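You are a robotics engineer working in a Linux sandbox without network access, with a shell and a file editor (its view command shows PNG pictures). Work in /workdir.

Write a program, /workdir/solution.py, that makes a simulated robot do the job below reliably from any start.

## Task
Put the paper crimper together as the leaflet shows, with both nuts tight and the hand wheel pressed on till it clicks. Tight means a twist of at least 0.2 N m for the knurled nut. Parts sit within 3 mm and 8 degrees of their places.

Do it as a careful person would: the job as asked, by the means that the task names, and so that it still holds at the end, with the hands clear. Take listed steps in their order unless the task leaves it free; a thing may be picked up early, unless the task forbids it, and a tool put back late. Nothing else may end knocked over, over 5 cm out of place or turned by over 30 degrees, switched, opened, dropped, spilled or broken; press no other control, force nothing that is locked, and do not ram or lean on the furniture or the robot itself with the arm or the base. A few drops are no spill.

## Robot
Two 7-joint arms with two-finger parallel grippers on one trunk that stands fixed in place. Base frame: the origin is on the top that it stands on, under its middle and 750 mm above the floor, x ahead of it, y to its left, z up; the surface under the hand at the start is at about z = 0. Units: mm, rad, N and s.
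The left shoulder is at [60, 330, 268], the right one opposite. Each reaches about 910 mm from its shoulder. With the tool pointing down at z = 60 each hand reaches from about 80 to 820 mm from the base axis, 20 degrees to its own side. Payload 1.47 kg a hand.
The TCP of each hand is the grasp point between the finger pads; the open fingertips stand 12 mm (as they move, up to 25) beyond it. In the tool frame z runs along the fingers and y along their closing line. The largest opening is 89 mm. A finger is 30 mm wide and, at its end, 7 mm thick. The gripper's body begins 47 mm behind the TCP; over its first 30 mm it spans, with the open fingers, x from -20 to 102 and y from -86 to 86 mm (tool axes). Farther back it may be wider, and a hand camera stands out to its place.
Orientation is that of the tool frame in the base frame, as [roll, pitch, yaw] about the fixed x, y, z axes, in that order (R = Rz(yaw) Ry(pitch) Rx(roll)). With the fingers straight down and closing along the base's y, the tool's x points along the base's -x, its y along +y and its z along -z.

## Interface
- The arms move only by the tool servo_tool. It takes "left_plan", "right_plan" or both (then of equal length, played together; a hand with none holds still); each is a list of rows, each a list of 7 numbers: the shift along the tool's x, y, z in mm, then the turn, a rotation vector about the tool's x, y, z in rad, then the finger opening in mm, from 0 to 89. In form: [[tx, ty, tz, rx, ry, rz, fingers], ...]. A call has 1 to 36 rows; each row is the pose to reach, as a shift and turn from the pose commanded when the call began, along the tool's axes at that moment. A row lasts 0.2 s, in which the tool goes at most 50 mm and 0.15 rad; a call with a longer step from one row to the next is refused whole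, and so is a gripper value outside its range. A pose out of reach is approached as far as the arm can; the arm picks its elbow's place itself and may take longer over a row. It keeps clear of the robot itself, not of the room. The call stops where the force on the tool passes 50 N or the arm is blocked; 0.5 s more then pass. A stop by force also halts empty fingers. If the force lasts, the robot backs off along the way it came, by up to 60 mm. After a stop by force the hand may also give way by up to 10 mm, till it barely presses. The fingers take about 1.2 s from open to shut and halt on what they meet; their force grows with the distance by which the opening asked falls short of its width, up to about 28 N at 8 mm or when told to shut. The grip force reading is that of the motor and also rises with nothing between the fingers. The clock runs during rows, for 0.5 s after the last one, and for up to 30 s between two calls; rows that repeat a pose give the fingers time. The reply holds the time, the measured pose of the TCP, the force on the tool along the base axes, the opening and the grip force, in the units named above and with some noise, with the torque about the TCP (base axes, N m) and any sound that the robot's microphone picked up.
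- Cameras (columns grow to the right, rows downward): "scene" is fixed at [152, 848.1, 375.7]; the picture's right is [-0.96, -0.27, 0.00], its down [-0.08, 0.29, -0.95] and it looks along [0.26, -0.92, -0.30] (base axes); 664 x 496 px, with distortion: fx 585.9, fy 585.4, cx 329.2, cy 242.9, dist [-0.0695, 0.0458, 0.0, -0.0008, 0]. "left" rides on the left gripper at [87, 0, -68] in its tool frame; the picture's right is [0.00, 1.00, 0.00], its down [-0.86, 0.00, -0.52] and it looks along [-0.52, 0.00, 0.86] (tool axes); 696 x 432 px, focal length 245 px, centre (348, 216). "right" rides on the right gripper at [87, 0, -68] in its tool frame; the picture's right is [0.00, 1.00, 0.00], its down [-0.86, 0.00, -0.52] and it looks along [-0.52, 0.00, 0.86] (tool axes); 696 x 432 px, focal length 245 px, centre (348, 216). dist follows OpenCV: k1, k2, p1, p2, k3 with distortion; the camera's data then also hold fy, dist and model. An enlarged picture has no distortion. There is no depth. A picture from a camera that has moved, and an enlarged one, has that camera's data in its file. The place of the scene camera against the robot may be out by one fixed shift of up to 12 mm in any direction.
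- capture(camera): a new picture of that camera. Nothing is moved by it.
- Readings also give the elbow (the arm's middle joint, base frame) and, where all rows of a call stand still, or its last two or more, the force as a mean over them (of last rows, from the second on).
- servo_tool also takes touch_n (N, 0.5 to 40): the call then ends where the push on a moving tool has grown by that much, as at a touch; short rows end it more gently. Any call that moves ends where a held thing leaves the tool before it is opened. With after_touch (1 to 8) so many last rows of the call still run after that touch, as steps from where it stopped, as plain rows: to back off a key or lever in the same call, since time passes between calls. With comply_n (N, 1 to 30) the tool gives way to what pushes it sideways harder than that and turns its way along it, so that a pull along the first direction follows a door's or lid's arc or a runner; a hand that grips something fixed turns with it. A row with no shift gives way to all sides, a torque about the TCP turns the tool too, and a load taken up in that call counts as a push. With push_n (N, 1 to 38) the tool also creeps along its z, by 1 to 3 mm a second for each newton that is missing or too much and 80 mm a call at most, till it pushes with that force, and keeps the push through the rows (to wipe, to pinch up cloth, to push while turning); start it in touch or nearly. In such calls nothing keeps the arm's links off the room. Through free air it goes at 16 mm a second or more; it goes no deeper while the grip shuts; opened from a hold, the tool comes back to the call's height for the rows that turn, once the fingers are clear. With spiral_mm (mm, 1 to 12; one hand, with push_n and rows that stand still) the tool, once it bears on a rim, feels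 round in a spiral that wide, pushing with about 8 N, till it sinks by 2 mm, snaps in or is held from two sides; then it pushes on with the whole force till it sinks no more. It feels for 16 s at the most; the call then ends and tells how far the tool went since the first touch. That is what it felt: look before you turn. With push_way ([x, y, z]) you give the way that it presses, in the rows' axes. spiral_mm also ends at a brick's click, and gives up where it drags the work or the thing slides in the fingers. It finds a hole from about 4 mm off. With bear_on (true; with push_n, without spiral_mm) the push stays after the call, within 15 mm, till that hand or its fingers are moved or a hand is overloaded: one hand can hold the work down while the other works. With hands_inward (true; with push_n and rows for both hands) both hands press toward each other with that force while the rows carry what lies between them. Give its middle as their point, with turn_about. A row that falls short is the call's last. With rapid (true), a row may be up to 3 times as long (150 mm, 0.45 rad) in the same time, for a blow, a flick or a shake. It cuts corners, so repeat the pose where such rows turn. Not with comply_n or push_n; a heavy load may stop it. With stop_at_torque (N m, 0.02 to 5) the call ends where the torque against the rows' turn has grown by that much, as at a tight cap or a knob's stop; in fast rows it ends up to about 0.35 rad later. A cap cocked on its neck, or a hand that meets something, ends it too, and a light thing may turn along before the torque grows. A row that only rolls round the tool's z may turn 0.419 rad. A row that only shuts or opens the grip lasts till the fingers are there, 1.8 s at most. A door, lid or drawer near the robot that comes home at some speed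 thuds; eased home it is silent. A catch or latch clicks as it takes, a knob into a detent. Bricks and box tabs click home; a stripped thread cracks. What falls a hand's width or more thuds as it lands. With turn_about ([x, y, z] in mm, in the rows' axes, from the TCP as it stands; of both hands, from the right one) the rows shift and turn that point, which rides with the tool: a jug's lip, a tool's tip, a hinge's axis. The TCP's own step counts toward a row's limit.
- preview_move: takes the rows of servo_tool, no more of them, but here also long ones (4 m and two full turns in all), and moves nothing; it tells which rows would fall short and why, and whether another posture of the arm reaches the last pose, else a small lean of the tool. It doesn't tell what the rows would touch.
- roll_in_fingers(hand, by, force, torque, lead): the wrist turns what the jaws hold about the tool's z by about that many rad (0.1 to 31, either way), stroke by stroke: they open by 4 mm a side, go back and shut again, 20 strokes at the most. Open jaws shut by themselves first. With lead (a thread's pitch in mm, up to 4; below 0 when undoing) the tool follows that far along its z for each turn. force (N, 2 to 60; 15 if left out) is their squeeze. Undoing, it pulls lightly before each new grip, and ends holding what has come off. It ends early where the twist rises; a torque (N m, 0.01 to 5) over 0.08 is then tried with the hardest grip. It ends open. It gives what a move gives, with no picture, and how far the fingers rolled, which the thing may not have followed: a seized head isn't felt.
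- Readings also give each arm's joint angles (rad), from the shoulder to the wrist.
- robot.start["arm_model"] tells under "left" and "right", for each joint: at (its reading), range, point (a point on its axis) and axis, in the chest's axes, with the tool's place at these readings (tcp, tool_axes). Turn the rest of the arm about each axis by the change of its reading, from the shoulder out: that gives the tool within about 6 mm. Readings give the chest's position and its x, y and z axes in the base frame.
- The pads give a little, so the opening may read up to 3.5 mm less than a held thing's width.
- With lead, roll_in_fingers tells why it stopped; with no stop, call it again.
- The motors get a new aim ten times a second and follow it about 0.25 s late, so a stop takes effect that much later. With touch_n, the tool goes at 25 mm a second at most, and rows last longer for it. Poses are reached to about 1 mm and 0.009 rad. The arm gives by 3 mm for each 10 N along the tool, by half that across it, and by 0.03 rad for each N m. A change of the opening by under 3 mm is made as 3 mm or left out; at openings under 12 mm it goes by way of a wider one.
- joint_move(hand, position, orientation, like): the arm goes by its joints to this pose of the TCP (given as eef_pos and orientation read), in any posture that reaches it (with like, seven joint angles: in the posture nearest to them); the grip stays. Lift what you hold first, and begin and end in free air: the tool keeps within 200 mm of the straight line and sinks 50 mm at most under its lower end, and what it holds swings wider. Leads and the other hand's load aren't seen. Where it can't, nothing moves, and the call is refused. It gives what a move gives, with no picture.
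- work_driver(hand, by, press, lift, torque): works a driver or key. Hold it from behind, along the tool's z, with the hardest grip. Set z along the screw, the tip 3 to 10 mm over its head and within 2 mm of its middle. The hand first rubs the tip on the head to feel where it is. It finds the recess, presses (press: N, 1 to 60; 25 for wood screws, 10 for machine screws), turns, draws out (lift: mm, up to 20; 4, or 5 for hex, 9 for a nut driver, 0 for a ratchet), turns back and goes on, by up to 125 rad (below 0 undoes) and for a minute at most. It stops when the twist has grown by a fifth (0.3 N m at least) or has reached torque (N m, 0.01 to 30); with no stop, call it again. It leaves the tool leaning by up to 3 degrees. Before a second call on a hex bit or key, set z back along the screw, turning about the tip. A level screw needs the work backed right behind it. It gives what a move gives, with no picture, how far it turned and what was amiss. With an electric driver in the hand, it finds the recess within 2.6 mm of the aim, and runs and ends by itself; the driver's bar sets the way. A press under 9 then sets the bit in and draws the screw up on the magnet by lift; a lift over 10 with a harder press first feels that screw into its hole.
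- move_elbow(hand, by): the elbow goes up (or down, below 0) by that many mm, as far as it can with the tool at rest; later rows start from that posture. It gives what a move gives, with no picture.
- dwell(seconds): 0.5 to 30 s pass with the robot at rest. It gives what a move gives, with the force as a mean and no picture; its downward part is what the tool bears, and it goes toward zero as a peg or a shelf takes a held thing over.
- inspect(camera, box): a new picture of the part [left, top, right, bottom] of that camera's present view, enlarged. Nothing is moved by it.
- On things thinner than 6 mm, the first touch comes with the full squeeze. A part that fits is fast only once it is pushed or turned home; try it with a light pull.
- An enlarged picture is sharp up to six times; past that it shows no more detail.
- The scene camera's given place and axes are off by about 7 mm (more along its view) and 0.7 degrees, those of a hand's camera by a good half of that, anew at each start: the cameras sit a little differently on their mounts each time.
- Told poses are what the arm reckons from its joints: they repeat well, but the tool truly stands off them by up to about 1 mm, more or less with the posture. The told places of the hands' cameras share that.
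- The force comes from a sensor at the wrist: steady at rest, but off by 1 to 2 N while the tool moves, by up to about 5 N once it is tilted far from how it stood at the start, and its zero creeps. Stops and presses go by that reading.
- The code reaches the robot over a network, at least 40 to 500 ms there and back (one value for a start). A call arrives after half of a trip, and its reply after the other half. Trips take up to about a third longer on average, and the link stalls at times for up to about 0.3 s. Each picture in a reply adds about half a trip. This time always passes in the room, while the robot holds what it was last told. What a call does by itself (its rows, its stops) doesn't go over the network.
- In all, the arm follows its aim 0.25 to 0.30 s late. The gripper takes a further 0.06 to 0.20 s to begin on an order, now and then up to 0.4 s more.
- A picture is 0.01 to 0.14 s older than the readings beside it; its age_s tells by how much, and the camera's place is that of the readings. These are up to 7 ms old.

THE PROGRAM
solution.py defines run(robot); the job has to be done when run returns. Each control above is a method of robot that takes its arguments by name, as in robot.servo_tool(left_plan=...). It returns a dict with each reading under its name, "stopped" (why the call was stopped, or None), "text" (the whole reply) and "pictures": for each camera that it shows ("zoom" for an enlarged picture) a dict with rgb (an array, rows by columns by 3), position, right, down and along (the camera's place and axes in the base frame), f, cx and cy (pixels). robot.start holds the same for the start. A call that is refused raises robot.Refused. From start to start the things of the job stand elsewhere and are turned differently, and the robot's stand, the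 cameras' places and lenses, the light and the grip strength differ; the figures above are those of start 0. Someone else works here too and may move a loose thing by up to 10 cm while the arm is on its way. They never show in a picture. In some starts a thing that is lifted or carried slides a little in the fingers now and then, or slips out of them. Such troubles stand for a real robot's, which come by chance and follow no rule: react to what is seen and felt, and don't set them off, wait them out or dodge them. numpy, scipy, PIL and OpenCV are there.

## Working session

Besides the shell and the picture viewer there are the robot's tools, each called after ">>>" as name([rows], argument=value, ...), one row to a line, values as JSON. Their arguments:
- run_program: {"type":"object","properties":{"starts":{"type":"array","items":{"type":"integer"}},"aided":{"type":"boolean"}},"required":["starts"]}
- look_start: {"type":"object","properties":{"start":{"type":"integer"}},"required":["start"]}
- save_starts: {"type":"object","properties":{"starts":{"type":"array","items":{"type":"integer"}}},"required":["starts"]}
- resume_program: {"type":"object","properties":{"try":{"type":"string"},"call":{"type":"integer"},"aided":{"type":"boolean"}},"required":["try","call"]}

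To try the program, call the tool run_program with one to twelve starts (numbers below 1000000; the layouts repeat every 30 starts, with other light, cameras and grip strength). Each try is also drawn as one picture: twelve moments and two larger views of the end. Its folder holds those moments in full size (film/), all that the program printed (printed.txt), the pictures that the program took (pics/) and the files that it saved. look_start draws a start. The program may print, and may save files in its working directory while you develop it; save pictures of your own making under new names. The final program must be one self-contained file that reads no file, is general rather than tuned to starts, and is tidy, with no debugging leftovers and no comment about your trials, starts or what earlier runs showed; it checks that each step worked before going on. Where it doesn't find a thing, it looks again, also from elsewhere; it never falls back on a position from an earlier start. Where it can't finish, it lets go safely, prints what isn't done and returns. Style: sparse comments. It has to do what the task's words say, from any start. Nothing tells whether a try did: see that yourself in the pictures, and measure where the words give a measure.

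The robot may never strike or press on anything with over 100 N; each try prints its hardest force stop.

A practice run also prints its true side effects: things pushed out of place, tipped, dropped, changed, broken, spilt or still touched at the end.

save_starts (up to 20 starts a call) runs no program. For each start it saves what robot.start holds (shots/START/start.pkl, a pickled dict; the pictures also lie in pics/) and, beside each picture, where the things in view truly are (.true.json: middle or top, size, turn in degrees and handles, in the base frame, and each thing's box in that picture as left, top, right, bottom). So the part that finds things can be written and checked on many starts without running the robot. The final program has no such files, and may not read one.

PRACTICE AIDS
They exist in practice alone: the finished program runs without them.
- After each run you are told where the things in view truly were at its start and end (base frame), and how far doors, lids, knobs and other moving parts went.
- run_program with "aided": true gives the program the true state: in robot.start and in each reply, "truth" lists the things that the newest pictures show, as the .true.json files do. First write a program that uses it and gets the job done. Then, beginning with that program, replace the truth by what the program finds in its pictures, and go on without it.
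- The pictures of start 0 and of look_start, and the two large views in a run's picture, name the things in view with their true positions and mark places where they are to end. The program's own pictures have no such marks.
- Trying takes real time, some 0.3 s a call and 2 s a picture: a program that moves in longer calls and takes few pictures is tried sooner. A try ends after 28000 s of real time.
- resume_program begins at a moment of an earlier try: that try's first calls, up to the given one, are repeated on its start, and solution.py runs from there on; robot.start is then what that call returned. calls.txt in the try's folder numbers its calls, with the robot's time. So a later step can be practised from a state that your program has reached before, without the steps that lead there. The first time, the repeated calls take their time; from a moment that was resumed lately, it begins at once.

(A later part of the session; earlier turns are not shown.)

```bash
cd /workdir && cat src/c_arm.py && sed -n 300,335p src/g_job.py
```

```text
# ---------------------------------------------------------------- the arms

CAMERA = pose([86.6, 0, -67.5], np.c_[Y, [-0.856, 0, -0.517], [-0.517, 0, 0.856]])
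UPPER_ARM, FOREARM = np.array([52.5, 0, 293]), np.array([-77.5, 0, 342.5])
PADS = 16 * Z
TRAVEL_HEIGHT = 250
MOST_STRAIN = 1.45

Posture = namedtuple("Posture", "strain joints elbow wrist")


@cache
def hand_points(opening=38):
    return skin([*finger_boxes(opening), *BODY_BOXES], 18)


def untwisted(q):
    """Like joint angles, with the upper arm's roll taken over by the shoulder."""
    return np.r_[q[0] + q[2] * np.cos(q[1]), q[1], 0, q[3:]]


class Arm:
    def __init__(self, robot, side):
        self.robot, self.side = robot, side
        model = robot.start["arm_model"][side]
        self.limits = np.array(model["range"])
        self.shoulder = np.array(robot.start["chest position"]) + model["point"][0]
        self.outward = np.array([1, np.sign(self.shoulder[1]), 1])
        self.mirror = np.where(np.arange(7) % 2, 1, np.sign(model["axis"][0][2]))
        self.mount, self.tint, self.heard = np.eye(4), None, ""
        self.read(robot.start)
        self.aim, self.asked = self.T, 89.0
        self.kind, self.width, self.held, self.taken, self.origin = None, 0.0, None, None, None
        self.parked, self.spurned, self.overhead = False, [], np.full(GRID, TRAVEL_HEIGHT)

    def call(self, control, **arguments):
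        try:
            return self.read(getattr(self.robot, control)(**arguments))
        except self.robot.Refused as why:
            raise Failed(f"{control} was refused: {why}") from None

    def read(self, reply):
        def get(name):
            return np.array(reply[f"{self.side}_{name}"], float)
        self.T = pose(get("eef_pos"), Rotation.from_euler("xyz", get("orientation")).as_matrix())
        self.joints, self.opening = get("joint angles"), float(get("opening"))
        self.force, self.torque, self.elbow = get("ft_force"), get("torque"), get("elbow")
        self.heard += reply.get("heard") or ""
        return reply

    def postures(self, T):
        """Joint angles, elbow and wrist for each of a range of angles of the last joint."""
        q7 = np.linspace(-2.9, 2.9, 59)
        R6 = T[:3, :3] @ rz(np.pi - q7)
        wrist = T[:3, 3] - 150 * T[:3, 2] + R6 @ [76, 0, -97]
        d = wrist - self.shoulder
        a, b = np.linalg.norm(UPPER_ARM), np.linalg.norm(FOREARM)
        with np.errstate(invalid="ignore"):
            q4 = (np.arccos(((d * d).sum(1) - a * a - b * b) / (2 * a * b))
                  + np.arctan2(UPPER_ARM[0], UPPER_ARM[2]) - np.arctan2(FOREARM[0], FOREARM[2]))
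            v = ry(-q4) @ UPPER_ARM + FOREARM
            d6 = np.einsum("nij,ni->nj", R6, d)
            q6 = np.arctan2(-d6[:, 0], d6[:, 2]) - np.arccos(v[:, 2] / np.hypot(d6[:, 0], d6[:, 2]))
        R5 = R6 @ ry(-q6)
        d5 = np.einsum("nij,ni->nj", R5, d) * np.sign(v[:, :1])
        q5 = -np.arctan2(d5[:, 1], d5[:, 0])
        R3 = R5 @ rz(-q5) @ ry(-q4)
        w = np.where(R3[:, 2, 0] < 0, 1, -1)
        q = np.c_[np.arctan2(w * R3[:, 1, 2], w * R3[:, 0, 2]), w * np.arccos(np.clip(R3[:, 2, 2], -1, 1)),
                  np.arctan2(w * R3[:, 2, 1], -w * R3[:, 2, 0]), q4, q5, q6, q7]
        return q * self.mirror, self.shoulder + R3 @ UPPER_ARM, wrist

    def crowding(self, R, origins, opening=38):
        """For each place of the tool, what it costs to be that near to the arms' columns or the mast between them."""
        x, y, z = np.moveaxis(hand_points(opening) @ R.T + np.reshape(origins, (-1, 1, 3)), 2, 0)
        column = np.hypot(x - self.shoulder[0], np.abs(y) - abs(self.shoulder[1])) - 85 - 6 * (z < 45)
        mast = np.minimum(np.hypot(x, y) - 54, np.maximum(x - 76, np.abs(y) - 30))
        room = np.minimum(column, mast).min(1)
        return np.where(room > 0, 0.1 * np.maximum(12 - room, 0), np.inf)

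    def posture(self, T):
        """The easiest posture for a pose. Its strain is infinite where there is none."""
        q, elbow, wrist = self.postures(T)
        room = np.minimum(q - self.limits[:, 0], self.limits[:, 1] - q).min(1)
        strain = (4 * np.maximum(0.3 - room, 0) + np.maximum(540 - elbow[:, 2], 0) / 150
                  + 0.3 * np.abs(q[:, 4]) + 2 * np.maximum(0.5 - q[:, 5], 0))
        strain[~((room > 0.03) & (q[:, 5] > 0.15) & (elbow[:, 2] > 300) & (wrist[:, 2] > 130))] = np.inf
        i = strain.argmin()
        return Posture(strain[i], q[i], elbow[i], wrist[i])

    def spurns(self, T):
        """How often the arm has failed at or above this pose."""
        return sum(alike(shifted(T, Z * (P[2, 3] - T[2, 3])), P, 30, 0.2) for P in self.spurned)

    def rows(self, targets, steps):
        rows, last, back = [], self.aim, inv(self.aim)
        for target, step in zip(targets, steps):
            d = between(last, target)
            n = max(1, int(np.ceil(max(np.linalg.norm(d[:3]) / step, np.linalg.norm(d[3:]) / 0.13))))
            for k in range(1, n + 1):
                T = back @ nudged(last, d * k / n)
                rows.append([*map(float, T[:3, 3]), *map(float, rotvec(T[:3, :3])), self.asked])
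            last = target
        return rows

    def play(self, rows, **options):
        return self.call("servo_tool", **{self.side + "_plan": rows}, **options)

    def note_aim(self, aim):
        """Rows count from the commanded pose, which the arm meets only to half a step."""
        give = 0.6 + 0.3 * np.linalg.norm(self.force), 0.005 + 0.03 * np.linalg.norm(self.torque)
        bound = np.repeat(give, 3)
        self.aim = nudged(self.T, np.clip(between(self.T, aim), -bound, bound))

    def check_load(self):
        if self.kind and self.opening < self.width - 5:
            self.call("dwell", seconds=0.7)
            self.width = self.opening
            if self.opening < 8:
                self.kind = None
                raise Lost("it slipped out of the fingers")

    def sight(self):
        """The camera's line of sight to the held part, in the tool's axes."""
        return unit(self.held[:3, 3] - CAMERA[:3, 3])

    def likeliest_hold(self, seen):
        """One picture tells little of distance. For that, lean on how the part was taken and on gravity."""
        def unlikely(slide):
            error = moved - slide
            return (error @ error - (error @ ray) ** 2) / 0.7 ** 2 + (error @ ray / 1.5) ** 2 + 4 * slide.any()

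        ray, moved = self.sight(), apply(seen @ inv(self.taken), PADS) - PADS
        downs = [-unit(T[2, :3] * [1, 0, 1]) for T in (self.T, self.origin @ inv(self.taken))]
        slide = min([np.zeros(3)] + [down * d for down in downs for d in np.arange(3, 8.1, 0.5)], key=unlikely)
        return shifted(seen, -0.7 * ((moved - slide) @ ray) * ray)

    def move(self, *targets, step=30, **options):
        """Goes in straight lines through the poses, step mm a row. Tells whether nothing stopped it."""
        steps = np.broadcast_to(step, len(targets)).astype(float)
        while len(rows := self.rows(targets, steps)) > 35 and steps.min() < 45:
            steps = np.minimum(steps * 1.1, 45)
        start, stopped = self.aim, self.play(rows + rows[-1:], **options)["stopped"]
        if not stopped:
            self.note_aim(targets[-1])
        elif "row's line" in stopped:
            d = between(start, targets[-1])
            self.note_aim(nudged(start, d * (between(start, self.T)[:3] @ d[:3]) / max(d[:3] @ d[:3], 1e-6)))
        else:
            self.aim = self.T
        self.check_load()
        return not stopped

    def reach(self, T, step=30, **options):
        self.move(T, step=step, **options)
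        if not alike(self.T, T, 3, 0.04):
            self.spurned.append(T)
            raise Lost(f"the {self.side} hand fell short")

    def grip(self, opening):
        self.asked = float(np.clip(opening, 0, 89))
        self.kind = self.kind if opening == 0 else None
        self.play([[0.0] * 6 + [self.asked]] * 3)

    def spin(self, angle, lead=0.0, **options):
        """Rolls the tool about its own axis, advancing by lead in a turn."""
        n = int(abs(angle) / 0.41) + 1
        turns = np.linspace(0, angle, n + 1)[1:].tolist()
        rows = [[0.0, 0.0, lead * a / FULL, 0.0, 0.0, a, self.asked] for a in turns]
        aim, stopped = self.aim, self.play(rows, **options)["stopped"]
        self.note_aim(self.T if stopped else aim @ pose(Z * lead * angle / FULL, rot(Z * angle)))
        return not stopped

    def lift_elbow(self):
        if self.elbow[2] < 420:
            with suppress(Failed):
                self.call("move_elbow", hand=self.side, by=float(540 - self.elbow[2]))
                self.note_aim(self.aim)

    def raised(self, T, toward=None):
        """The pose, lifted until the hand and its load pass over everything there, or on the way to another pose."""
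        points = np.vstack([hand_points(), *([apply(self.held, self.kind.shape.corners)] if self.kind else [])])
        way = T[:3, 3] if toward is None else np.linspace(T[:3, 3], toward[:3, 3], 12)
        return shifted(T, Z * max(0, self.overhead[cells(way)].max() - apply(T, points)[:, 2].min()))

    def rise(self, toward=None):
        up = self.raised(self.aim, toward)
        if up[2, 3] > self.aim[2, 3] + 5:
            self.move(up, step=40)

    def swing(self, T, like):
        """Goes to a pose by the joints. Tells whether the robot found a way."""
        angles = Rotation.from_matrix(T[:3, :3]).as_euler("xyz")
        try:
            self.call("joint_move", hand=self.side, position=T[:3, 3].tolist(), orientation=angles.tolist(),
                      like=like.tolist())
        except Failed:
            return False
        self.note_aim(T)
        self.check_load()
        if not alike(self.T, T, 5, 0.06):
            raise Failed(f"the {self.side} arm stopped on its way")
        return True

    def bearing(self, T):
        return np.arctan2(*(T[:2, 3] - self.shoulder[:2])[::-1])

    def easy(self, bearing, reach, roll):
        """A high, upright pose with its joint angles, that far from the column and with the last joint near roll."""
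        place = np.r_[self.shoulder[:2], 380] + rot(Z * bearing) @ X * reach
        poses = [self.raised(pose(place, R @ DOWN)) for R in rz(np.arange(24) * FULL / 24)]
        options = [(T, untwisted(posture.joints)) for T in poses if (posture := self.posture(T)).strain < 1]
        return min(options, key=lambda option: abs(option[1][6] - roll))

    def travel(self, T):
        """Goes up, and over to above the pose: at once where the robot finds a way, else by easy stopovers."""
        self.rise(T)
        self.parked, posture = False, self.posture(T)
        like = untwisted(posture.joints if posture.strain < np.inf else self.joints)
        ends = [self.bearing(T), 370, like[6]], [self.bearing(self.T), 370, self.joints[6]]
        over = self.raised(T, self.T)
        stops = [(over, like)] + [self.easy(*stop) for stop in np.linspace(*ends, 3)]
        while stops:
            reached = next((i for i, stop in enumerate(stops) if self.swing(*stop)), None)
            if reached is None:
                self.move(stops[-1][0])
            stops = stops[:-1 if reached is None else reached]
        if not alike(self.T, over, 5, 0.06):
            self.spurned.append(T)
            raise Failed(f"the {self.side} arm finds no way there")

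    def face(self, eyes, target):
        """Brings the camera to one of the eyes, looking at the target. Tells whether it got there."""
        options = []
        for eye, roll in itertools.product(eyes, np.arange(16) * FULL / 16):
            T = self.raised(pose(eye, align(Z, unit(target - eye)) @ rot(Z * roll)) @ inv(CAMERA))
            posture = self.posture(T)
            if T[2, 2] < -0.6 and posture.strain < 2 and self.crowding(T[:3, :3], T[:3, 3]) == 0:
                options.append((posture.strain + 2.5 * T[2, 2] + 0.05 * np.abs(posture.joints - self.joints).max(), T))
        for _, T in sorted(options, key=lambda option: option[0])[:12:3]:
            try:
                self.travel(T)
                return True
            except Failed:
                continue
        return False

    def park(self):
        """Stretches out to its own side, which keeps the elbow out of the other arm's way too."""
        if not self.parked:
            self.travel(self.easy(0.9 * self.outward[1], 450, self.joints[6])[0])
            self.parked = True

    def capture(self):
        return View(self.robot.capture(camera=self.side)["pictures"][self.side], self)

    def look(self, points, border=8.0):
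        """An enlarged picture that holds the points."""
        q = apply(inv(self.T @ CAMERA @ self.mount), np.reshape(points, (-1, 3)))
        depth = np.maximum(q[:, 2:], 30)
        uv, size = 245 * q[:, :2] / depth + [348, 216], np.array([696, 432])
        scale = np.clip(((np.ptp(uv, axis=0) + 490 * border / depth.mean()) / size).max(), 1 / 6, 1)
        half = size * scale / 2
        mid = np.clip((uv.min(0) + uv.max(0)) / 2, half, size - half)
        box = np.r_[mid - half, mid + half].round().astype(int).tolist()
        return View(self.robot.inspect(camera=self.side, box=box)["pictures"]["zoom"], self)

    def approach(self, kind, T, plan):
        """Brings the fingers over the part at T. Gives its pose as the hand sees it from there."""
        arm, P = self.use(plan.arm), T @ plan.tool
        arm.travel(shifted(P, upward(P) * 50))
        arm.grip(max(plan.width, 20) + plan.gap)
        arm.reach(shifted(P, upward(P) * 50))
        views, others = [arm.look(apply(T, kind.shape.corners), 10)], self.standing()
        starts = [shifted(T, shift) for shift in [0 * X, *ring(6) * 2.5]]
        fits = [fit(kind.shape, start, views, CLOSE, others, (T, np.eye(3), AT_REST)) for start in starts]
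        found, score = max(fits, key=lambda t: t[1] - 0.02 * apart(T, t[0])[0])
        arm.spurned.append(P)
        if score < POOR_FIT or apart(found, T)[0] > 5 or overlap(kind, found, views, others) < 0.15:
            raise Failed("it is no longer where it was")
        return found

    def drag(self, kind, T, plan):
        """Draws a part out into the open under the shut fingertips."""
        arm, P = plan.arm, self.approach(kind, T, plan) @ plan.tool
        arm.grip(0)
        arm.move(shifted(P, Z * 8), shifted(P, Z * -5), step=(5, 1), touch_n=3)
        if between(P, arm.T)[2] > 4:
            raise Failed("something is in the fingers' way")
        arm.move(shifted(arm.aim, -Z * np.clip(0.3 * (6 - arm.force[2]), 0, 2)), step=1)
        arm.move(shifted(arm.aim, between(T, plan.goal.T)[:3]), step=3, touch_n=15)
        arm.move(shifted(arm.aim, Z * 30), step=10)
        self.table.take(kind.shape, T)
        self.forget(T[:2, 3])
        self.note_loose(kind, plan.goal.T)

    def pick(self, kind, T, plan, out=Z):
        """Takes the part at T and draws it clear along out."""
        found = self.approach(kind, T, plan)
        arm, P = plan.arm, found @ plan.tool
        way = upward(P)
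        if not arm.move(shifted(P, way * 8), P, step=(5, 2.5), touch_n=6) and between(P, arm.aim)[2] > 2.5:
```

```bash
cd /workdir && cat src/d_parts.py && cat dev/log.py && cat dev/mk
```

```text
# ---------------------------------------------------------------- the parts

class Kind:
    """A kind of part.
    footprint: its length and width from above.
    rests: the ways it can lie, handiest first, each as its upward direction and the turn after which it looks the same.
    pinches: the closing direction, the width and the points that the pads can bear on.
    spins: the turns that leave it the same.
    drop: how far it may slide down to its seat once let go."""

    def __init__(self, name, shape, colour, footprint, rests, pinches, spins, drop=1.0):
        self.name, self.shape, self.colour, self.footprint = name, shape, colour, footprint
        self.rests, self.pinches, self.drop = rests, pinches, drop
        self.spins, self.smooth = [turn(v) for v in spins], len(spins) > 12

    def ups(self, rests):
        return [spin[:3, :3] @ up for up, _ in rests for spin in self.spins]

    def standing(self, R, ground):
        middle = R @ self.shape.middle
        return pose(ground - [middle[0], middle[1], (self.shape.corners @ R[2]).min()], R)

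    def tidied(self, T):
        """A smooth round part's turn about its axis is free: choose the one with its y axis level."""
        across = np.cross(Z, T[:3, 2])
        if not self.smooth or np.linalg.norm(across) < 1e-3:
            return T
        return pose(T[:3, 3], np.c_[np.cross(unit(across), T[:3, 2]), unit(across), T[:3, 2]])


def tipped(degrees):
    return rot(Y * np.radians(degrees)) @ Z


def around(n):
    return [Z * FULL * k / n for k in range(n)]


def patch(middle, a, b):
    u, v = np.meshgrid(np.linspace(-1, 1, 9), np.linspace(-1, 1, 9))
    return middle + np.outer(u, a) + np.outer(v, b)


def diameters(n, width, points, first=0.0):
    return [(R @ Y, width, points @ R.T) for R in rz(first + np.arange(n) * np.pi / n)]


def block(name, colour, drop):
    def flanges(way):
        return np.vstack([patch(u * 8.2 * X, 0.8 * X, 12 * way) for u in ENDS])
    pinches = [(X, 19.6, patch(0, 12 * Y, 12 * Z)), (Y, 26, flanges(Z)), (Z, 26, flanges(Y))]
    return Kind(name, BLOCK, colour, (22, 22), [(Z, np.pi), (Y, np.pi), (X, np.pi)], pinches,
                [0 * X, np.pi * X, np.pi * Y, np.pi * Z], drop)


ROLLER_PINCHES = diameters(36, 29, patch(0, 4 * X, 14 * Z))
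BASE = Kind("frame", FRAME, TEAL, (150, 110), [(Z, np.pi)], [], around(2))
BEARING_BLOCK = block("bearing block", BRASS, 50)
PRESSURE_BLOCK = block("pressure block", BLACK, 5)
DRIVE = Kind("drive roller", DRIVE_ROLLER, STEEL, (120, 24), [(X, FULL)], ROLLER_PINCHES, around(36))
IDLER = Kind("top roller", TOP_ROLLER, PINK, (78, 28), [(X, np.pi)], ROLLER_PINCHES, around(36))
PLATE = Kind("bridge plate", BRIDGE, TEAL, (128, 52), [(Z, np.pi), (Y, FULL), (-Z, np.pi)],
             [(Y, 14.2, patch(19 * Z, 14 * X, 7 * Z)), (X, 32, patch(19 * Z, 5 * Y, 7 * Z))], around(2))
KNURLED_NUT = Kind("nut", NUT, STEEL, (22, 22), [(Z, 0.1), (X, FULL), (-Z, 0.1), (tipped(53), FULL)],
                   diameters(12, 26.4, patch(3.25 * Z, 2 * X, 5.25 * Z)), around(24))
HAND_WHEEL = Kind("hand wheel", WHEEL, MAGENTA, (40, 40),
                  [(Z, FULL / 12), (X, FULL), (-Z, FULL / 12), (tipped(36), FULL)],
                  diameters(6, 45, patch(-0.6 * Z, 7 * X, 6.5 * Z), FULL / 24), around(12))
KINDS = [BEARING_BLOCK, PRESSURE_BLOCK, DRIVE, IDLER, PLATE, KNURLED_NUT, HAND_WHEEL]


# ======== dev logging
import pickle, time, os
np.set_printoptions(precision=1, suppress=True, linewidth=200)
_S = dict(n=0, t=0, k=0, d=0, truth=[], fits=[])
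def fmt(T): return f"{T[:3,3].round(1)}{np.degrees(rotvec(T[:3,:3])).round(0)}"
def say(*a): print(f"#{_S['n']} {_S['t']:.0f}s" + '  ' * _S['d'], *a, file=_LOG, flush=True)
_LOG = open('log.txt', 'w'); _print = print
def print(*a, **k):
    _print(*a, **k)
    if 'file' not in k: _print('>>>', *a, file=_LOG, flush=True)
class Spy:
    def __init__(s, r): s.r = r; s.start = r.start; s.Refused = r.Refused
    def __getattr__(s, name):
        f = getattr(s.r, name)
        def g(**k):
            _S['n'] += 1
            try: r = f(**k)
            except s.Refused as e: say('  REFUSED', name, str(e)[:20], np.array(k.get('position'))); raise
            _S['t'] = r.get('time_s', _S['t'])
            if r.get('truth'): _S['truth'] = r['truth']
            h = k.get('hand') or ('left' if 'left_plan' in k else 'right')
            ex = {a: (v[:90] if isinstance(v, str) else v) for a, v in r.items() if not a.startswith(('left', 'right', 'chest')) and a not in ('text', 'time_s', 'pictures', 'truth', 'stops so far', 'head pan, tilt') and v}
            ex = {a: (v[8:20] + v[-22:] if a == 'stopped' and 'row' in v else v) for a, v in ex.items() if not a.startswith('stopped in')}
            if h + '_elbow' in r and r[h + '_elbow'][2] < _S.get('low', 400) - 15: _S['low'] = r[h + '_elbow'][2]; say('LOW ELBOW', name, h, np.array(r[h + '_elbow']))
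            if name == 'move_elbow': say('elbow', np.array(r[h + '_elbow']), np.array(r[h + '_eef_pos']))
            if h + '_grip_force' in r: _S['grip'] = max(_S.get('grip', 0), r[h + '_grip_force'])
            if _S.get('press') and name == 'servo_tool': say('   press', np.array(r[h + '_eef_pos']), 'F', np.array(r[h + '_ft_force']), f"{np.linalg.norm(r[h + '_ft_force'][:2]):.1f}", 'M', np.array(r[h + '_torque']) * 100)
            if ex: say('  !', name, ex, np.array(r.get(h + '_eef_pos')), 'F', np.array(r.get(h + '_ft_force')), 'op', r.get(h + '_opening'))
            return r
        return g
def _draw(name, shape, T, views, others=()):
    ims = []
    for v in views:
        im = v.rgb[:, :, ::-1].copy(); M = v.match(shape, T, 1, others)
        if M is not None:
            for p, w in zip(v.project(M[0])[0], M[4]): cv2.circle(im, tuple(int(round(x)) for x in p), 1, (255, 0, 255) if w < 1 else (0, 0, 255), -1)
        ims.append(cv2.resize(im, (696, 432)))
    cv2.imwrite(f"v{_S['n']:04d}_{name}.jpg", np.hstack(ims), [cv2.IMWRITE_JPEG_QUALITY, 80])
_fit = fit
def fit(shape, T, views, reaches=NEAR, others=(), prior=None, slack=0.35):
    r = _fit(shape, T, views, reaches, others, prior, slack); _S['fits'].append((shape, r[0], views, others, r[1], T)); return r
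def _best(name):
    if not _S['fits']: return ''
    f = max(_S['fits'], key=lambda f: f[4]); _draw(name, *f[:4]); return f'{f[4]:.2f}'
def _wrap(cls, name, before=None, after=None):
    f = getattr(cls, name)
    def g(self, *a, **k):
        x = before(self, *a, **k) if before else None
        _S['d'] += 1; _S['fits'] = []
        try: r = f(self, *a, **k)
        except Failed as e: _S['d'] -= 1; say(name, 'FAILED', e, _best(name + '_fail')); _S['fits'] = []; raise
        _S['d'] -= 1
        if after: after(self, r, x, *a, **k)
        return r
    setattr(cls, name, g)
def _lean(P): return round(np.degrees(np.arccos(np.clip(-P[2, 2], -1, 1))))
def _heat(job, name):
    cv2.imwrite(f"v{_S['n']:04d}_{name}.png", cv2.applyColorMap((np.sqrt(np.clip(job.room().heights / 180, 0, 1)) * 255).astype(np.uint8), cv2.COLORMAP_TURBO)[::-1, ::-1])
_loc = locate
def locate(kind, views, place, yaw, ground, others=()):
    T, s = _loc(kind, views, place, yaw, ground, others); _draw('locate', kind.shape, T, views, others)
    say('locate', kind.name, place, '->', fmt(T), 'up', T[2, :3].round(2), f'{s:.2f}', len(views)); return T, s
def _survey(s, r, x):
    say('survey', fmt(s.frame), [between(np.eye(4), a.mount)[:3] for a in s.arms], {k.name[:3]: [p.astype(int).tolist() for p, _ in v[:4]] for k, v in s.loose.items()}); _heat(s, 'survey')
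_wrap(Job, 'survey', None, _survey)
def _plan(s, p, x, kind, T, *a):
    if p is None: say('plan NONE'); _heat(s, 'none'); pickle.dump((s.table.bare, s.table.ground, s.frame, T, kind.name, [(k.name, q.T) for k, q in s.built]), open(f"none{_S['n']}.pk", 'wb')); return
    say(f"plan {'ROUGH ' * p.rough}{p.arm.side} c{p.cost:.1f} w{p.width:.0f} g{p.gap:.0f} {_lean(T @ p.tool)}>{_lean(p.goal.T @ p.tool)}", 'seat' if p.goal.seat else p.goal.T[:3, 3])
_wrap(Job, 'plan', None, _plan)
_wrap(Job, 'pick', None, lambda s, r, x, k, T, p, *a: say('picked', 'ov', _S['ov'], _best('pick'), 'op', p.arm.opening, 'held', between(inv(p.tool), p.arm.held)[:3], 'F', p.arm.force))
def _dm(A, B): d = between(A, B); return f"{d[:3]}{np.degrees(d[3:])}"
_wrap(Job, 'see_load', lambda s, a: a.held, lambda s, r, x, a: say('load', _best('load'), _dm(x, a.held), 'raw', _S['raw'], 'net', _S['net']))
_wrap(Job, 'see_frame', lambda s, a: s.frame, lambda s, r, x, a: say('frame', _best('frame'), _dm(x, s.frame), 'n', len((_S['view'].match(FRAME, s.frame, 1, s.parts(s.frame)) or [[]])[0])))
_wrap(Job, 'see_stub', None, lambda s, r, x, a, seat: say('stub', _best('stub'), seat.T[:3, 3]))
_fs = Job.fit_seated
def _fit_seated(s, k, seat, views):
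    _S['fits'] = []; T = _fs(s, k, seat, views); fs = [f for f in _S['fits'] if f[0] is k.shape]
    f = max(fs, key=lambda f: f[4]) if T is None else next(f for f in fs if f[1] is T)
    _draw('seated', *f[:4]); M = inv(s.frame) @ f[1]
    say('NOT SEEN' if T is None else 'ASKEW' if s.askew(k, seat, T) else 'SEATED', k.name, 'ov', _S['ov'], f'{f[4]:.2f}', M[:3, 3] - seat.T[:3, 3], f'tilt {np.linalg.norm(M[:3, 2] - seat.T[:3, 2]):.3f}', [round(f[4], 2) for f in fs[:4]])
    return T
Job.fit_seated = _fit_seated
_wrap(Job, 'release', lambda s, a: say('release', a.kind and fmt(inv(s.frame) @ a.T @ a.held), 'F', a.force, 'lean', _lean(a.T)))
for _n in ('drag', 'insert', 'set_down', 'tighten', 'press', 'reseat'): _wrap(Job, _n, lambda s, *a, _n=_n, **k: say(_n))
_wrap(Job, 'stub_end', None, lambda s, r, x: say('end', r))
_run = run
def run(robot):
    t0 = time.time(); _run(Spy(robot)); say('real', round(time.time() - t0), 'cpu', round(time.process_time()), 'grip', _S['grip'])
_ov = overlap
def overlap(kind, T, views, others):
    r = _ov(kind, T, views, others); _S['ov'] = round(r, 2); return r

_look = Arm.look
def _lk(self, *a):
    _S['view'] = v = _look(self, *a); return v
Arm.look = _lk
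def _pack(v): return dict(rgb=cv2.imencode('.jpg', v.rgb, [cv2.IMWRITE_JPEG_QUALITY, 95])[1], told=v.told, f=v.f, centre=v.centre, mount=v.arm.mount, tint=v.arm.tint, opening=v.arm.opening, side=v.arm.side)
_sl = Job.see_load
def _see_load(s, arm):
    before, kind = arm.held, arm.kind
    try: _sl(s, arm)
    finally:
        with open('loads.pk', 'ab') as f: pickle.dump((_S['n'], kind.name, _pack(_S['view']), before, arm.held, s.frame, [(k.name, q.T) for k, q in s.built], arm.origin), f)
        _draw('load', kind.shape, _S['view'].tool @ arm.held, [_S['view']])
Job.see_load = _see_load
_pr = Job.press
def _press(s, arm, *a):
    _S['press'] = 1
    try:
        _pr(s, arm, *a)
    finally: _S['press'] = 0
Job.press = _press
_lh = Arm.likeliest_hold
def _likely(s, seen):
    r = _lh(s, seen); _S['raw'] = seen[:3, 3] - s.taken[:3, 3]; _S['net'] = r[:3, 3] - s.taken[:3, 3]; return r
Arm.likeliest_hold = _likely
_tr = Arm.travel
def _travel(s, T):
    _tr(s, T)
    if abs(s.joints[2]) > 1.6 or abs(s.joints[4]) > 1.8: say('ODD', s.side, s.joints)
Arm.travel = _travel
_sp = Arm.spin
def _spin(s, a, *k, **o):
    r = _sp(s, a, *k, **o)
    if a == 0.06: _S.setdefault('tw', []).append(s.torque[2])
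    elif _S.get('tw'): say('twist', _S.pop('tw'))
    return r
Arm.spin = _spin
_rel = Job.release
def _release(s, a):
    if _S.get('tw'): say('twist', np.array(_S.pop('tw')) * 100)
    _rel(s, a)
Job.release = _release
_rd = Arm.read
def _read(s, reply):
    _S['text'] = reply.get('text', ''); return _rd(s, reply)
Arm.read = _read
_rc = Arm.reach
def _reach(s, T, *a, **k):
    j0, T0 = s.joints, s.aim
    try: _rc(s, T, *a, **k)
    except Lost as e:
        if 'short' in str(e): say('SHORT', fmt(T), 'off', _dm(T, s.T), 'from', _dm(T, T0), 'j', j0, s.joints.round(2).tolist(), 'el', s.elbow, 'plan', s.posture(T).strain, s.posture(T).joints, repr(_S['text'][:200]), repr(_S['text'][-300:]))
        raise
Arm.reach = _reach
#!/bin/sh
cd /workdir; if [ "$1" = final ]; then cat src/*.py > solution.py; else cat src/*.py dev/log.py "$@" > solution.py; fi; python -c "import ast;ast.parse(open('/workdir/solution.py').read())"; python -m pyflakes solution.py 2>/dev/null | head
```

```bash
cd /workdir && grep -h SHORT runs/041*/log.txt | cut -c1-900; echo; grep -n "can't be placed" runs/041_start111/log.txt | head; 
```

```text
#518 883s   SHORT [ 242.3 -105.3   97.1][-83. 122.   5.] off [ -0.7  -0.9 109.3][-0.2 -0.2 -0.3] from [ -1.1  -1.8 187.2][-0.1 -0.3 -0.2] j [ 1.4  0.2  0.   1.7 -0.5  1.6 -0.5] [1.45, 0.24, -0.04, 1.84, -0.49, 1.4, -0.38] el [ 77.  210.1 539.9] plan 0.2774956102191646 [ 1.8  0.4 -0.5  2.  -0.3  1.1 -0.4] 'time_s: 882.9\nleft_eef_pos: [241.6, -106.2, 206.4]\nleft_orientation: [-2.843, 0.503, -1.876]\nleft_ft_force: [0.0, -0.5, -0.8]\nleft_torque: [0.06, -0.04, 0.04]\nleft_opening: 44.5\nleft_grip_force: 27.0\n' ": 69.5\nright_grip_force: 0.1\nright_joint angles: [-0.827, -0.079, -0.068, 1.691, -0.002, 1.532, -2.47]\nright_elbow: [77.0, -353.8, 564.0]\nleft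 joints allow a turn about the tool's z of: [0.175, -3.491]\nchest position: [-0.0, 0.1, 268.1]\nchest axes: [[1.0, 0.0, 0.0], [0.0, 1.0, 0.0], [0.0, 0.0, 1.0]]"
#130 237s   SHORT [258.4  39.7 182.3][107. -77.  62.] off [-0.9 -1.8 95.4][ 1.5  0.4 -1. ] from [-0.6 -0.8 94.2][ 0.7 -0.  -0.5] j [ 1.2  0.5  0.3  1.4 -0.6  2.2  2.6] [1.18, 0.52, 0.26, 1.39, -0.57, 2.19, 2.65] el [ 119.9 -148.9  497.2] plan 0.5419129701955074 [ 1.5  0.6 -0.2  1.5 -0.4  1.9  2.6] 'time_s: 237.2\nleft_eef_pos: [339.4, 682.4, 380.2]\nleft_orientation: [3.14, 0.0, 0.784]\nleft_ft_force: [-0.2, 0.2, -0.1]\nleft_torque: [-0.01, -0.04, 0.01]\nleft_opening: 88.8\nleft_grip_force: 0.2\nleft_j' "\nright hand out of reach, approached as far as the arm can: row 1 (row 1: the arm would meet the other arm; short by 8.0 mm and 0.0 rad)\nright joints allow a turn about the tool's z of: [0.524, -0.175]\nchest position: [0.1, -0.1, 268.0]\nchest axes: [[1.0, 0.0, 0.0], [0.0, 1.0, 0.0], [0.0, 0.0, 1.0]]"
#582 987s   SHORT [ 272.9 -105.2   97.5][-95. 112.   9.] off [ 0.6 -0.2 46.5][ 0.3  0.3 -0.2] from [  1.8  -1.3 186.8][ 0.1  0.6 -0.2] j [ 1.4  0.3 -0.   1.5 -0.4  1.7 -0.4] [1.32, 0.41, 0.0, 1.77, -0.46, 1.37, -0.22] el [100.9 169.9 515.1] plan 0.352765868198766 [ 1.7  0.5 -0.4  1.8 -0.3  1.2 -0.3] 'time_s: 986.6\nleft_eef_pos: [273.5, -105.4, 144.0]\nleft_orientation: [-2.836, 0.508, -1.653]\nleft_ft_force: [-0.2, 0.5, 0.0]\nleft_torque: [-0.1, 0.02, -0.04]\nleft_opening: 44.4\nleft_grip_force: 27.3\nl' "88.4\nright_grip_force: 0.2\nright_joint angles: [-0.705, -0.082, -0.185, 1.695, -0.014, 1.529, -0.106]\nright_elbow: [75.0, -355.0, 564.0]\nleft joints allow a turn about the tool's z of: [2.967, -3.665]\nchest position: [-0.1, -0.1, 268.0]\nchest axes: [[1.0, 0.0, 0.0], [0.0, 1.0, 0.0], [0.0, 0.0, 1.0]]"

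21:#101 171s insert FAILED the bearing block can't be placed as it is held 0.77
22:>>> bearing block: the bearing block can't be placed as it is held
32:#128 218s insert FAILED the bearing block can't be placed as it is held 0.77
33:>>> bearing block: the bearing block can't be placed as it is held
43:#155 266s insert FAILED the bearing block can't be placed as it is held 0.76
44:>>> bearing block: the bearing block can't be placed as it is held
54:#182 313s insert FAILED the bearing block can't be placed as it is held 0.76
55:>>> bearing block: the bearing block can't be placed as it is held
67:#255 437s insert FAILED the bearing block can't be placed as it is held 0.76
68:>>> bearing block: the bearing block can't be placed as it is held
```

```bash
cd /workdir && head -90 runs/041_start111/log.txt | cut -c1-220
```

```text
#46 74s survey [205.9  -9.7   0.7][-0.  0. 66.] [array([-1.2,  1.6, -1.3]), array([-0.1,  1.1,  2.5])] {'bea': [[324, -322], [230, -334]], 'pre': [[366, -202], [328, -406], [206, -448], [206, -446]], 'dri': [[216, 306], 
#46 74s end 1
#55 87s locate bearing block [ 324. -322.] -> [ 322.8 -320.4   22. ][-0.  0. 13.] up [-0.  0.  1.] 0.77 3
#55 87s plan right c2.5 w20 g13 15>15 seat
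#63 108s picked ov 0.97 0.81 op 19.6 held [0.3 0.  0.4] F [-0.3  0.  -0.6]
#63 108s insert
#65 110s   load 0.89 [-0.4 -0.4 -0.7][-0.2 -0.2  0. ] raw [-0.1 -0.4 -1.1] net [-0.4 -0.4 -0.7]
#66 110s   frame 0.59 [ 0.6 -0.4  0.3][-0.   0.   0.1] n 476
#69 118s   load 0.87 [-0.1 -0.2  0.1][ 0.4 -0.  -0.2] raw [-0.3 -0.6 -0.9] net [-0.5 -0.6 -0.7]
#70 118s   frame 0.62 [-0.2  0.6  0.3][-0.1 -0.1  0.1] n 461
#72 126s   release [50.8  0.1 53.8][ 0. -0. -0.] F [-0.2  3.2  1.1] lean 15
#77 134s frame 0.61 [-0.5 -0.8 -1.1][ 0.1 -0.1 -0. ] n 472
#80 138s frame 0.72 [ 0.1  0.3 -0.2][-0.   0.1 -0.1] n 499
#81 138s SEATED bearing block ov 0.71 0.80 [ 0.2  0.2 -0.4] tilt 0.002 [0.8, 0.54]
#90 151s locate bearing block [ 230. -334.] -> [ 229.8 -332.5   22. ][ 0. -0. 82.] up [ 0. -0.  1.] 0.74 3
#90 151s plan right c3.4 w20 g13 30>30 seat
#98 170s picked ov 0.84 0.72 op 19.6 held [-0.3  0.   0. ] F [ 0.  -0.4 -0.4]
#98 170s insert
#100 171s   load 0.78 [ 0.1  0.1 -0.5][ 0.5 -0.   0.5] raw [ 0.8  0.1 -1.2] net [ 0.1  0.1 -0.5]
#101 171s   frame 0.77 [-0.8  0.7  0.8][0.2 0.1 0. ] n 363
#101 171s insert FAILED the bearing block can't be placed as it is held 0.77
>>> bearing block: the bearing block can't be placed as it is held
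#102 171s load 0.81 [-0.2 -0.1  0.2][0.3 0.3 0.6] raw [ 0.3 -0.  -0.6] net [-0.  -0.  -0.3]
#102 171s set_down
#105 180s   release [-285.9 -154.1   22.1][-0. -0. 16.] F [-0.8 -0.4 -0.4] lean 30
#117 198s locate bearing block [ 230.9 -333.2] -> [ 229.4 -332.8   22. ][  0.   0. -97.] up [-0. -0.  1.] 0.75 3
#117 198s plan right c3.4 w20 g13 30>30 seat
#125 216s picked ov 0.84 0.75 op 19.6 held [0.1 0.  0. ] F [ 0.  -0.2 -0.5]
#125 216s insert
#127 218s   load 0.79 [-0.2  0.1 -0.7][ 0.5 -0.   0.5] raw [ 0.4  0.1 -1.3] net [-0.2  0.1 -0.7]
#128 218s   frame 0.77 [ 0.1  0.  -0.1][ 0. -0.  0.] n 363
#128 218s insert FAILED the bearing block can't be placed as it is held 0.77
>>> bearing block: the bearing block can't be placed as it is held
#129 218s load 0.79 [-0.1 -0.1  0.2][0.3 0.3 0.4] raw [-0.1  0.  -0.8] net [-0.3  0.  -0.5]
#129 218s set_down
#132 227s   release [-286.4 -153.3   22.7][   0.   -0. -163.] F [ 0.1 -0.6 -0.4] lean 30
#144 245s locate bearing block [ 230.3 -333.5] -> [ 228.7 -333.    22. ][ 0.  0. 83.] up [0. 0. 1.] 0.76 3
#144 245s plan right c3.4 w20 g13 30>30 seat
#152 264s picked ov 0.83 0.75 op 19.6 held [ 0.1  0.  -0.2] F [-0.4 -0.1 -0.6]
#152 264s insert
#154 266s   load 0.78 [-0.2  0.1 -0.8][ 0.6 -0.1  0.4] raw [ 0.4  0.1 -1.4] net [-0.2  0.1 -0.8]
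#155 266s   frame 0.76 [-0.1 -0.1  0.1][-0.   0.  -0.1] n 363
#155 266s insert FAILED the bearing block can't be placed as it is held 0.76
>>> bearing block: the bearing block can't be placed as it is held
#156 266s load 0.80 [-0.1 -0.1  0.1][0.3 0.3 0.5] raw [-0. -0. -1.] net [-0.4 -0.  -0.6]
#156 266s set_down
#159 275s   release [-286.2 -153.4   22. ][-0.  0. 17.] F [ 0.1 -0.1 -0.1] lean 30
#171 293s locate bearing block [ 229.8 -333.6] -> [ 228.1 -332.8   22. ][ -0.   0. -96.] up [-0. -0.  1.] 0.76 3
#171 293s plan right c3.4 w20 g13 30>30 seat
#179 311s picked ov 0.83 0.75 op 19.6 held [ 0.2  0.  -0.1] F [ 0.   0.  -0.7]
#179 311s insert
#181 313s   load 0.78 [-0.4  0.  -0.5][0.6 0.3 0.3] raw [-0.3  0.  -0.6] net [-0.4  0.  -0.5]
#182 313s   frame 0.76 [-0.2 -0.1 -0. ][-0.  0.  0.] n 363
#182 313s insert FAILED the bearing block can't be placed as it is held 0.76
>>> bearing block: the bearing block can't be placed as it is held
#183 313s load 0.78 [-0. -0.  0.][0.1 0.1 0.4] raw [-0.3  0.  -0.6] net [-0.4  0.  -0.5]
#183 313s set_down
#186 322s     ! servo_tool {'stopped': 'in row 14 (rmuch as was asked; the'} [ 235.4 -334.5   43.7] F [-0.2 -0.2 -0.1] op 19.6
#187 323s   release [-286.7 -152.9   22.2][   0.   -1. -162.] F [-0.2 -0.3 -0.1] lean 30
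#235 404s survey [205.8  -9.6   0.6][-0.  0. 66.] [array([-1.2,  1.6, -1.3]), array([-0.1,  1.1,  2.5])] {'bea': [[228, -334]], 'pre': [[364, -202], [328, -406], [214, -446], [296, -448]], 'dri': [[216, 306], [278, -476]
#244 416s locate bearing block [ 228. -334.] -> [ 227.6 -332.9   22. ][ 0. -0. 84.] up [ 0. -0.  1.] 0.75 3
#244 416s plan right c3.4 w20 g13 30>30 seat
#252 435s picked ov 0.87 0.75 op 19.6 held [0.5 0.  0.1] F [-0.1  0.  -0.8]
#252 435s insert
#254 437s   load 0.78 [-0.3  0.1 -0.9][ 0.5 -0.1  0.3] raw [ 0.4  0.1 -1.5] net [-0.3  0.1 -0.9]
#255 437s   frame 0.76 [-0.6  0.1  0.2][0.2 0.1 0.2] n 363
#255 437s insert FAILED the bearing block can't be placed as it is held 0.76
>>> bearing block: the bearing block can't be placed as it is held
#256 437s load 0.79 [-0.2 -0.1  0.2][0.3 0.3 0.4] raw [-0.3  0.  -0.8] net [-0.5  0.  -0.7]
#256 437s set_down
#259 446s   release [-287.1 -152.    22. ][-0. -0. 18.] F [ 0.   0.1 -0.8] lean 30
#271 463s locate bearing block [ 228.8 -333.8] -> [ 226.7 -333.3   22. ][ -0.   0. -95.] up [-0. -0.  1.] 0.73 3
#271 463s plan right c3.4 w20 g13 30>30 seat
#279 482s picked ov 0.84 0.75 op 19.6 held [ 0.1  0.  -0.4] F [ 0.1 -0.1 -0.8]
#279 482s insert
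#281 484s   load 0.78 [-0.   0.1 -0.7][ 0.5 -0.1  0.4] raw [ 0.7  0.1 -1.4] net [-0.   0.1 -0.7]
#282 484s   frame 0.75 [ 0.1  0.2 -0.1][ 0.  0. -0.] n 363
#282 484s insert FAILED the bearing block can't be placed as it is held 0.75
>>> bearing block: the bearing block can't be placed as it is held
#283 484s load 0.80 [-0.2 -0.1  0.2][0.2 0.3 0.5] raw [ 0.1  0.  -0.8] net [-0.2  0.  -0.5]
#283 484s set_down
#286 493s   release [-287.7 -151.8   22. ][  -0.   -0. -161.] F [ 0.1  0.  -0.6] lean 30
#298 510s locate bearing block [ 228. -334.] -> [ 226.4 -333.3   22. ][ 0.  0. 85.] up [-0.  0.  1.] 0.74 3
#298 510s plan right c3.4 w20 g13 30>30 seat
#306 529s picked ov 0.86 0.75 op 19.6 held [-0.   0.   0.3] F [ 0.  0. -1.]
#306 529s insert
#308 531s   load 0.79 [-0.1  0.1 -0.6][ 0.6 -0.   0.4] raw [ 0.4  0.1 -1.1] net [-0.1  0.1 -0.6]
#309 531s   frame 0.76 [-0.3 -0.1  0.3][-0.1 -0.   0. ] n 363
#312 539s   load 0.77 [-0.1 -0.1  0.2][0.3 0.1 0.6] raw [ 0.  -0.1 -0.5] net [-0.2 -0.1 -0.4]
#313 539s   frame 0.73 [ 0.9  0.5 -0.2][ 0.1 -0.   0. ] n 337
```

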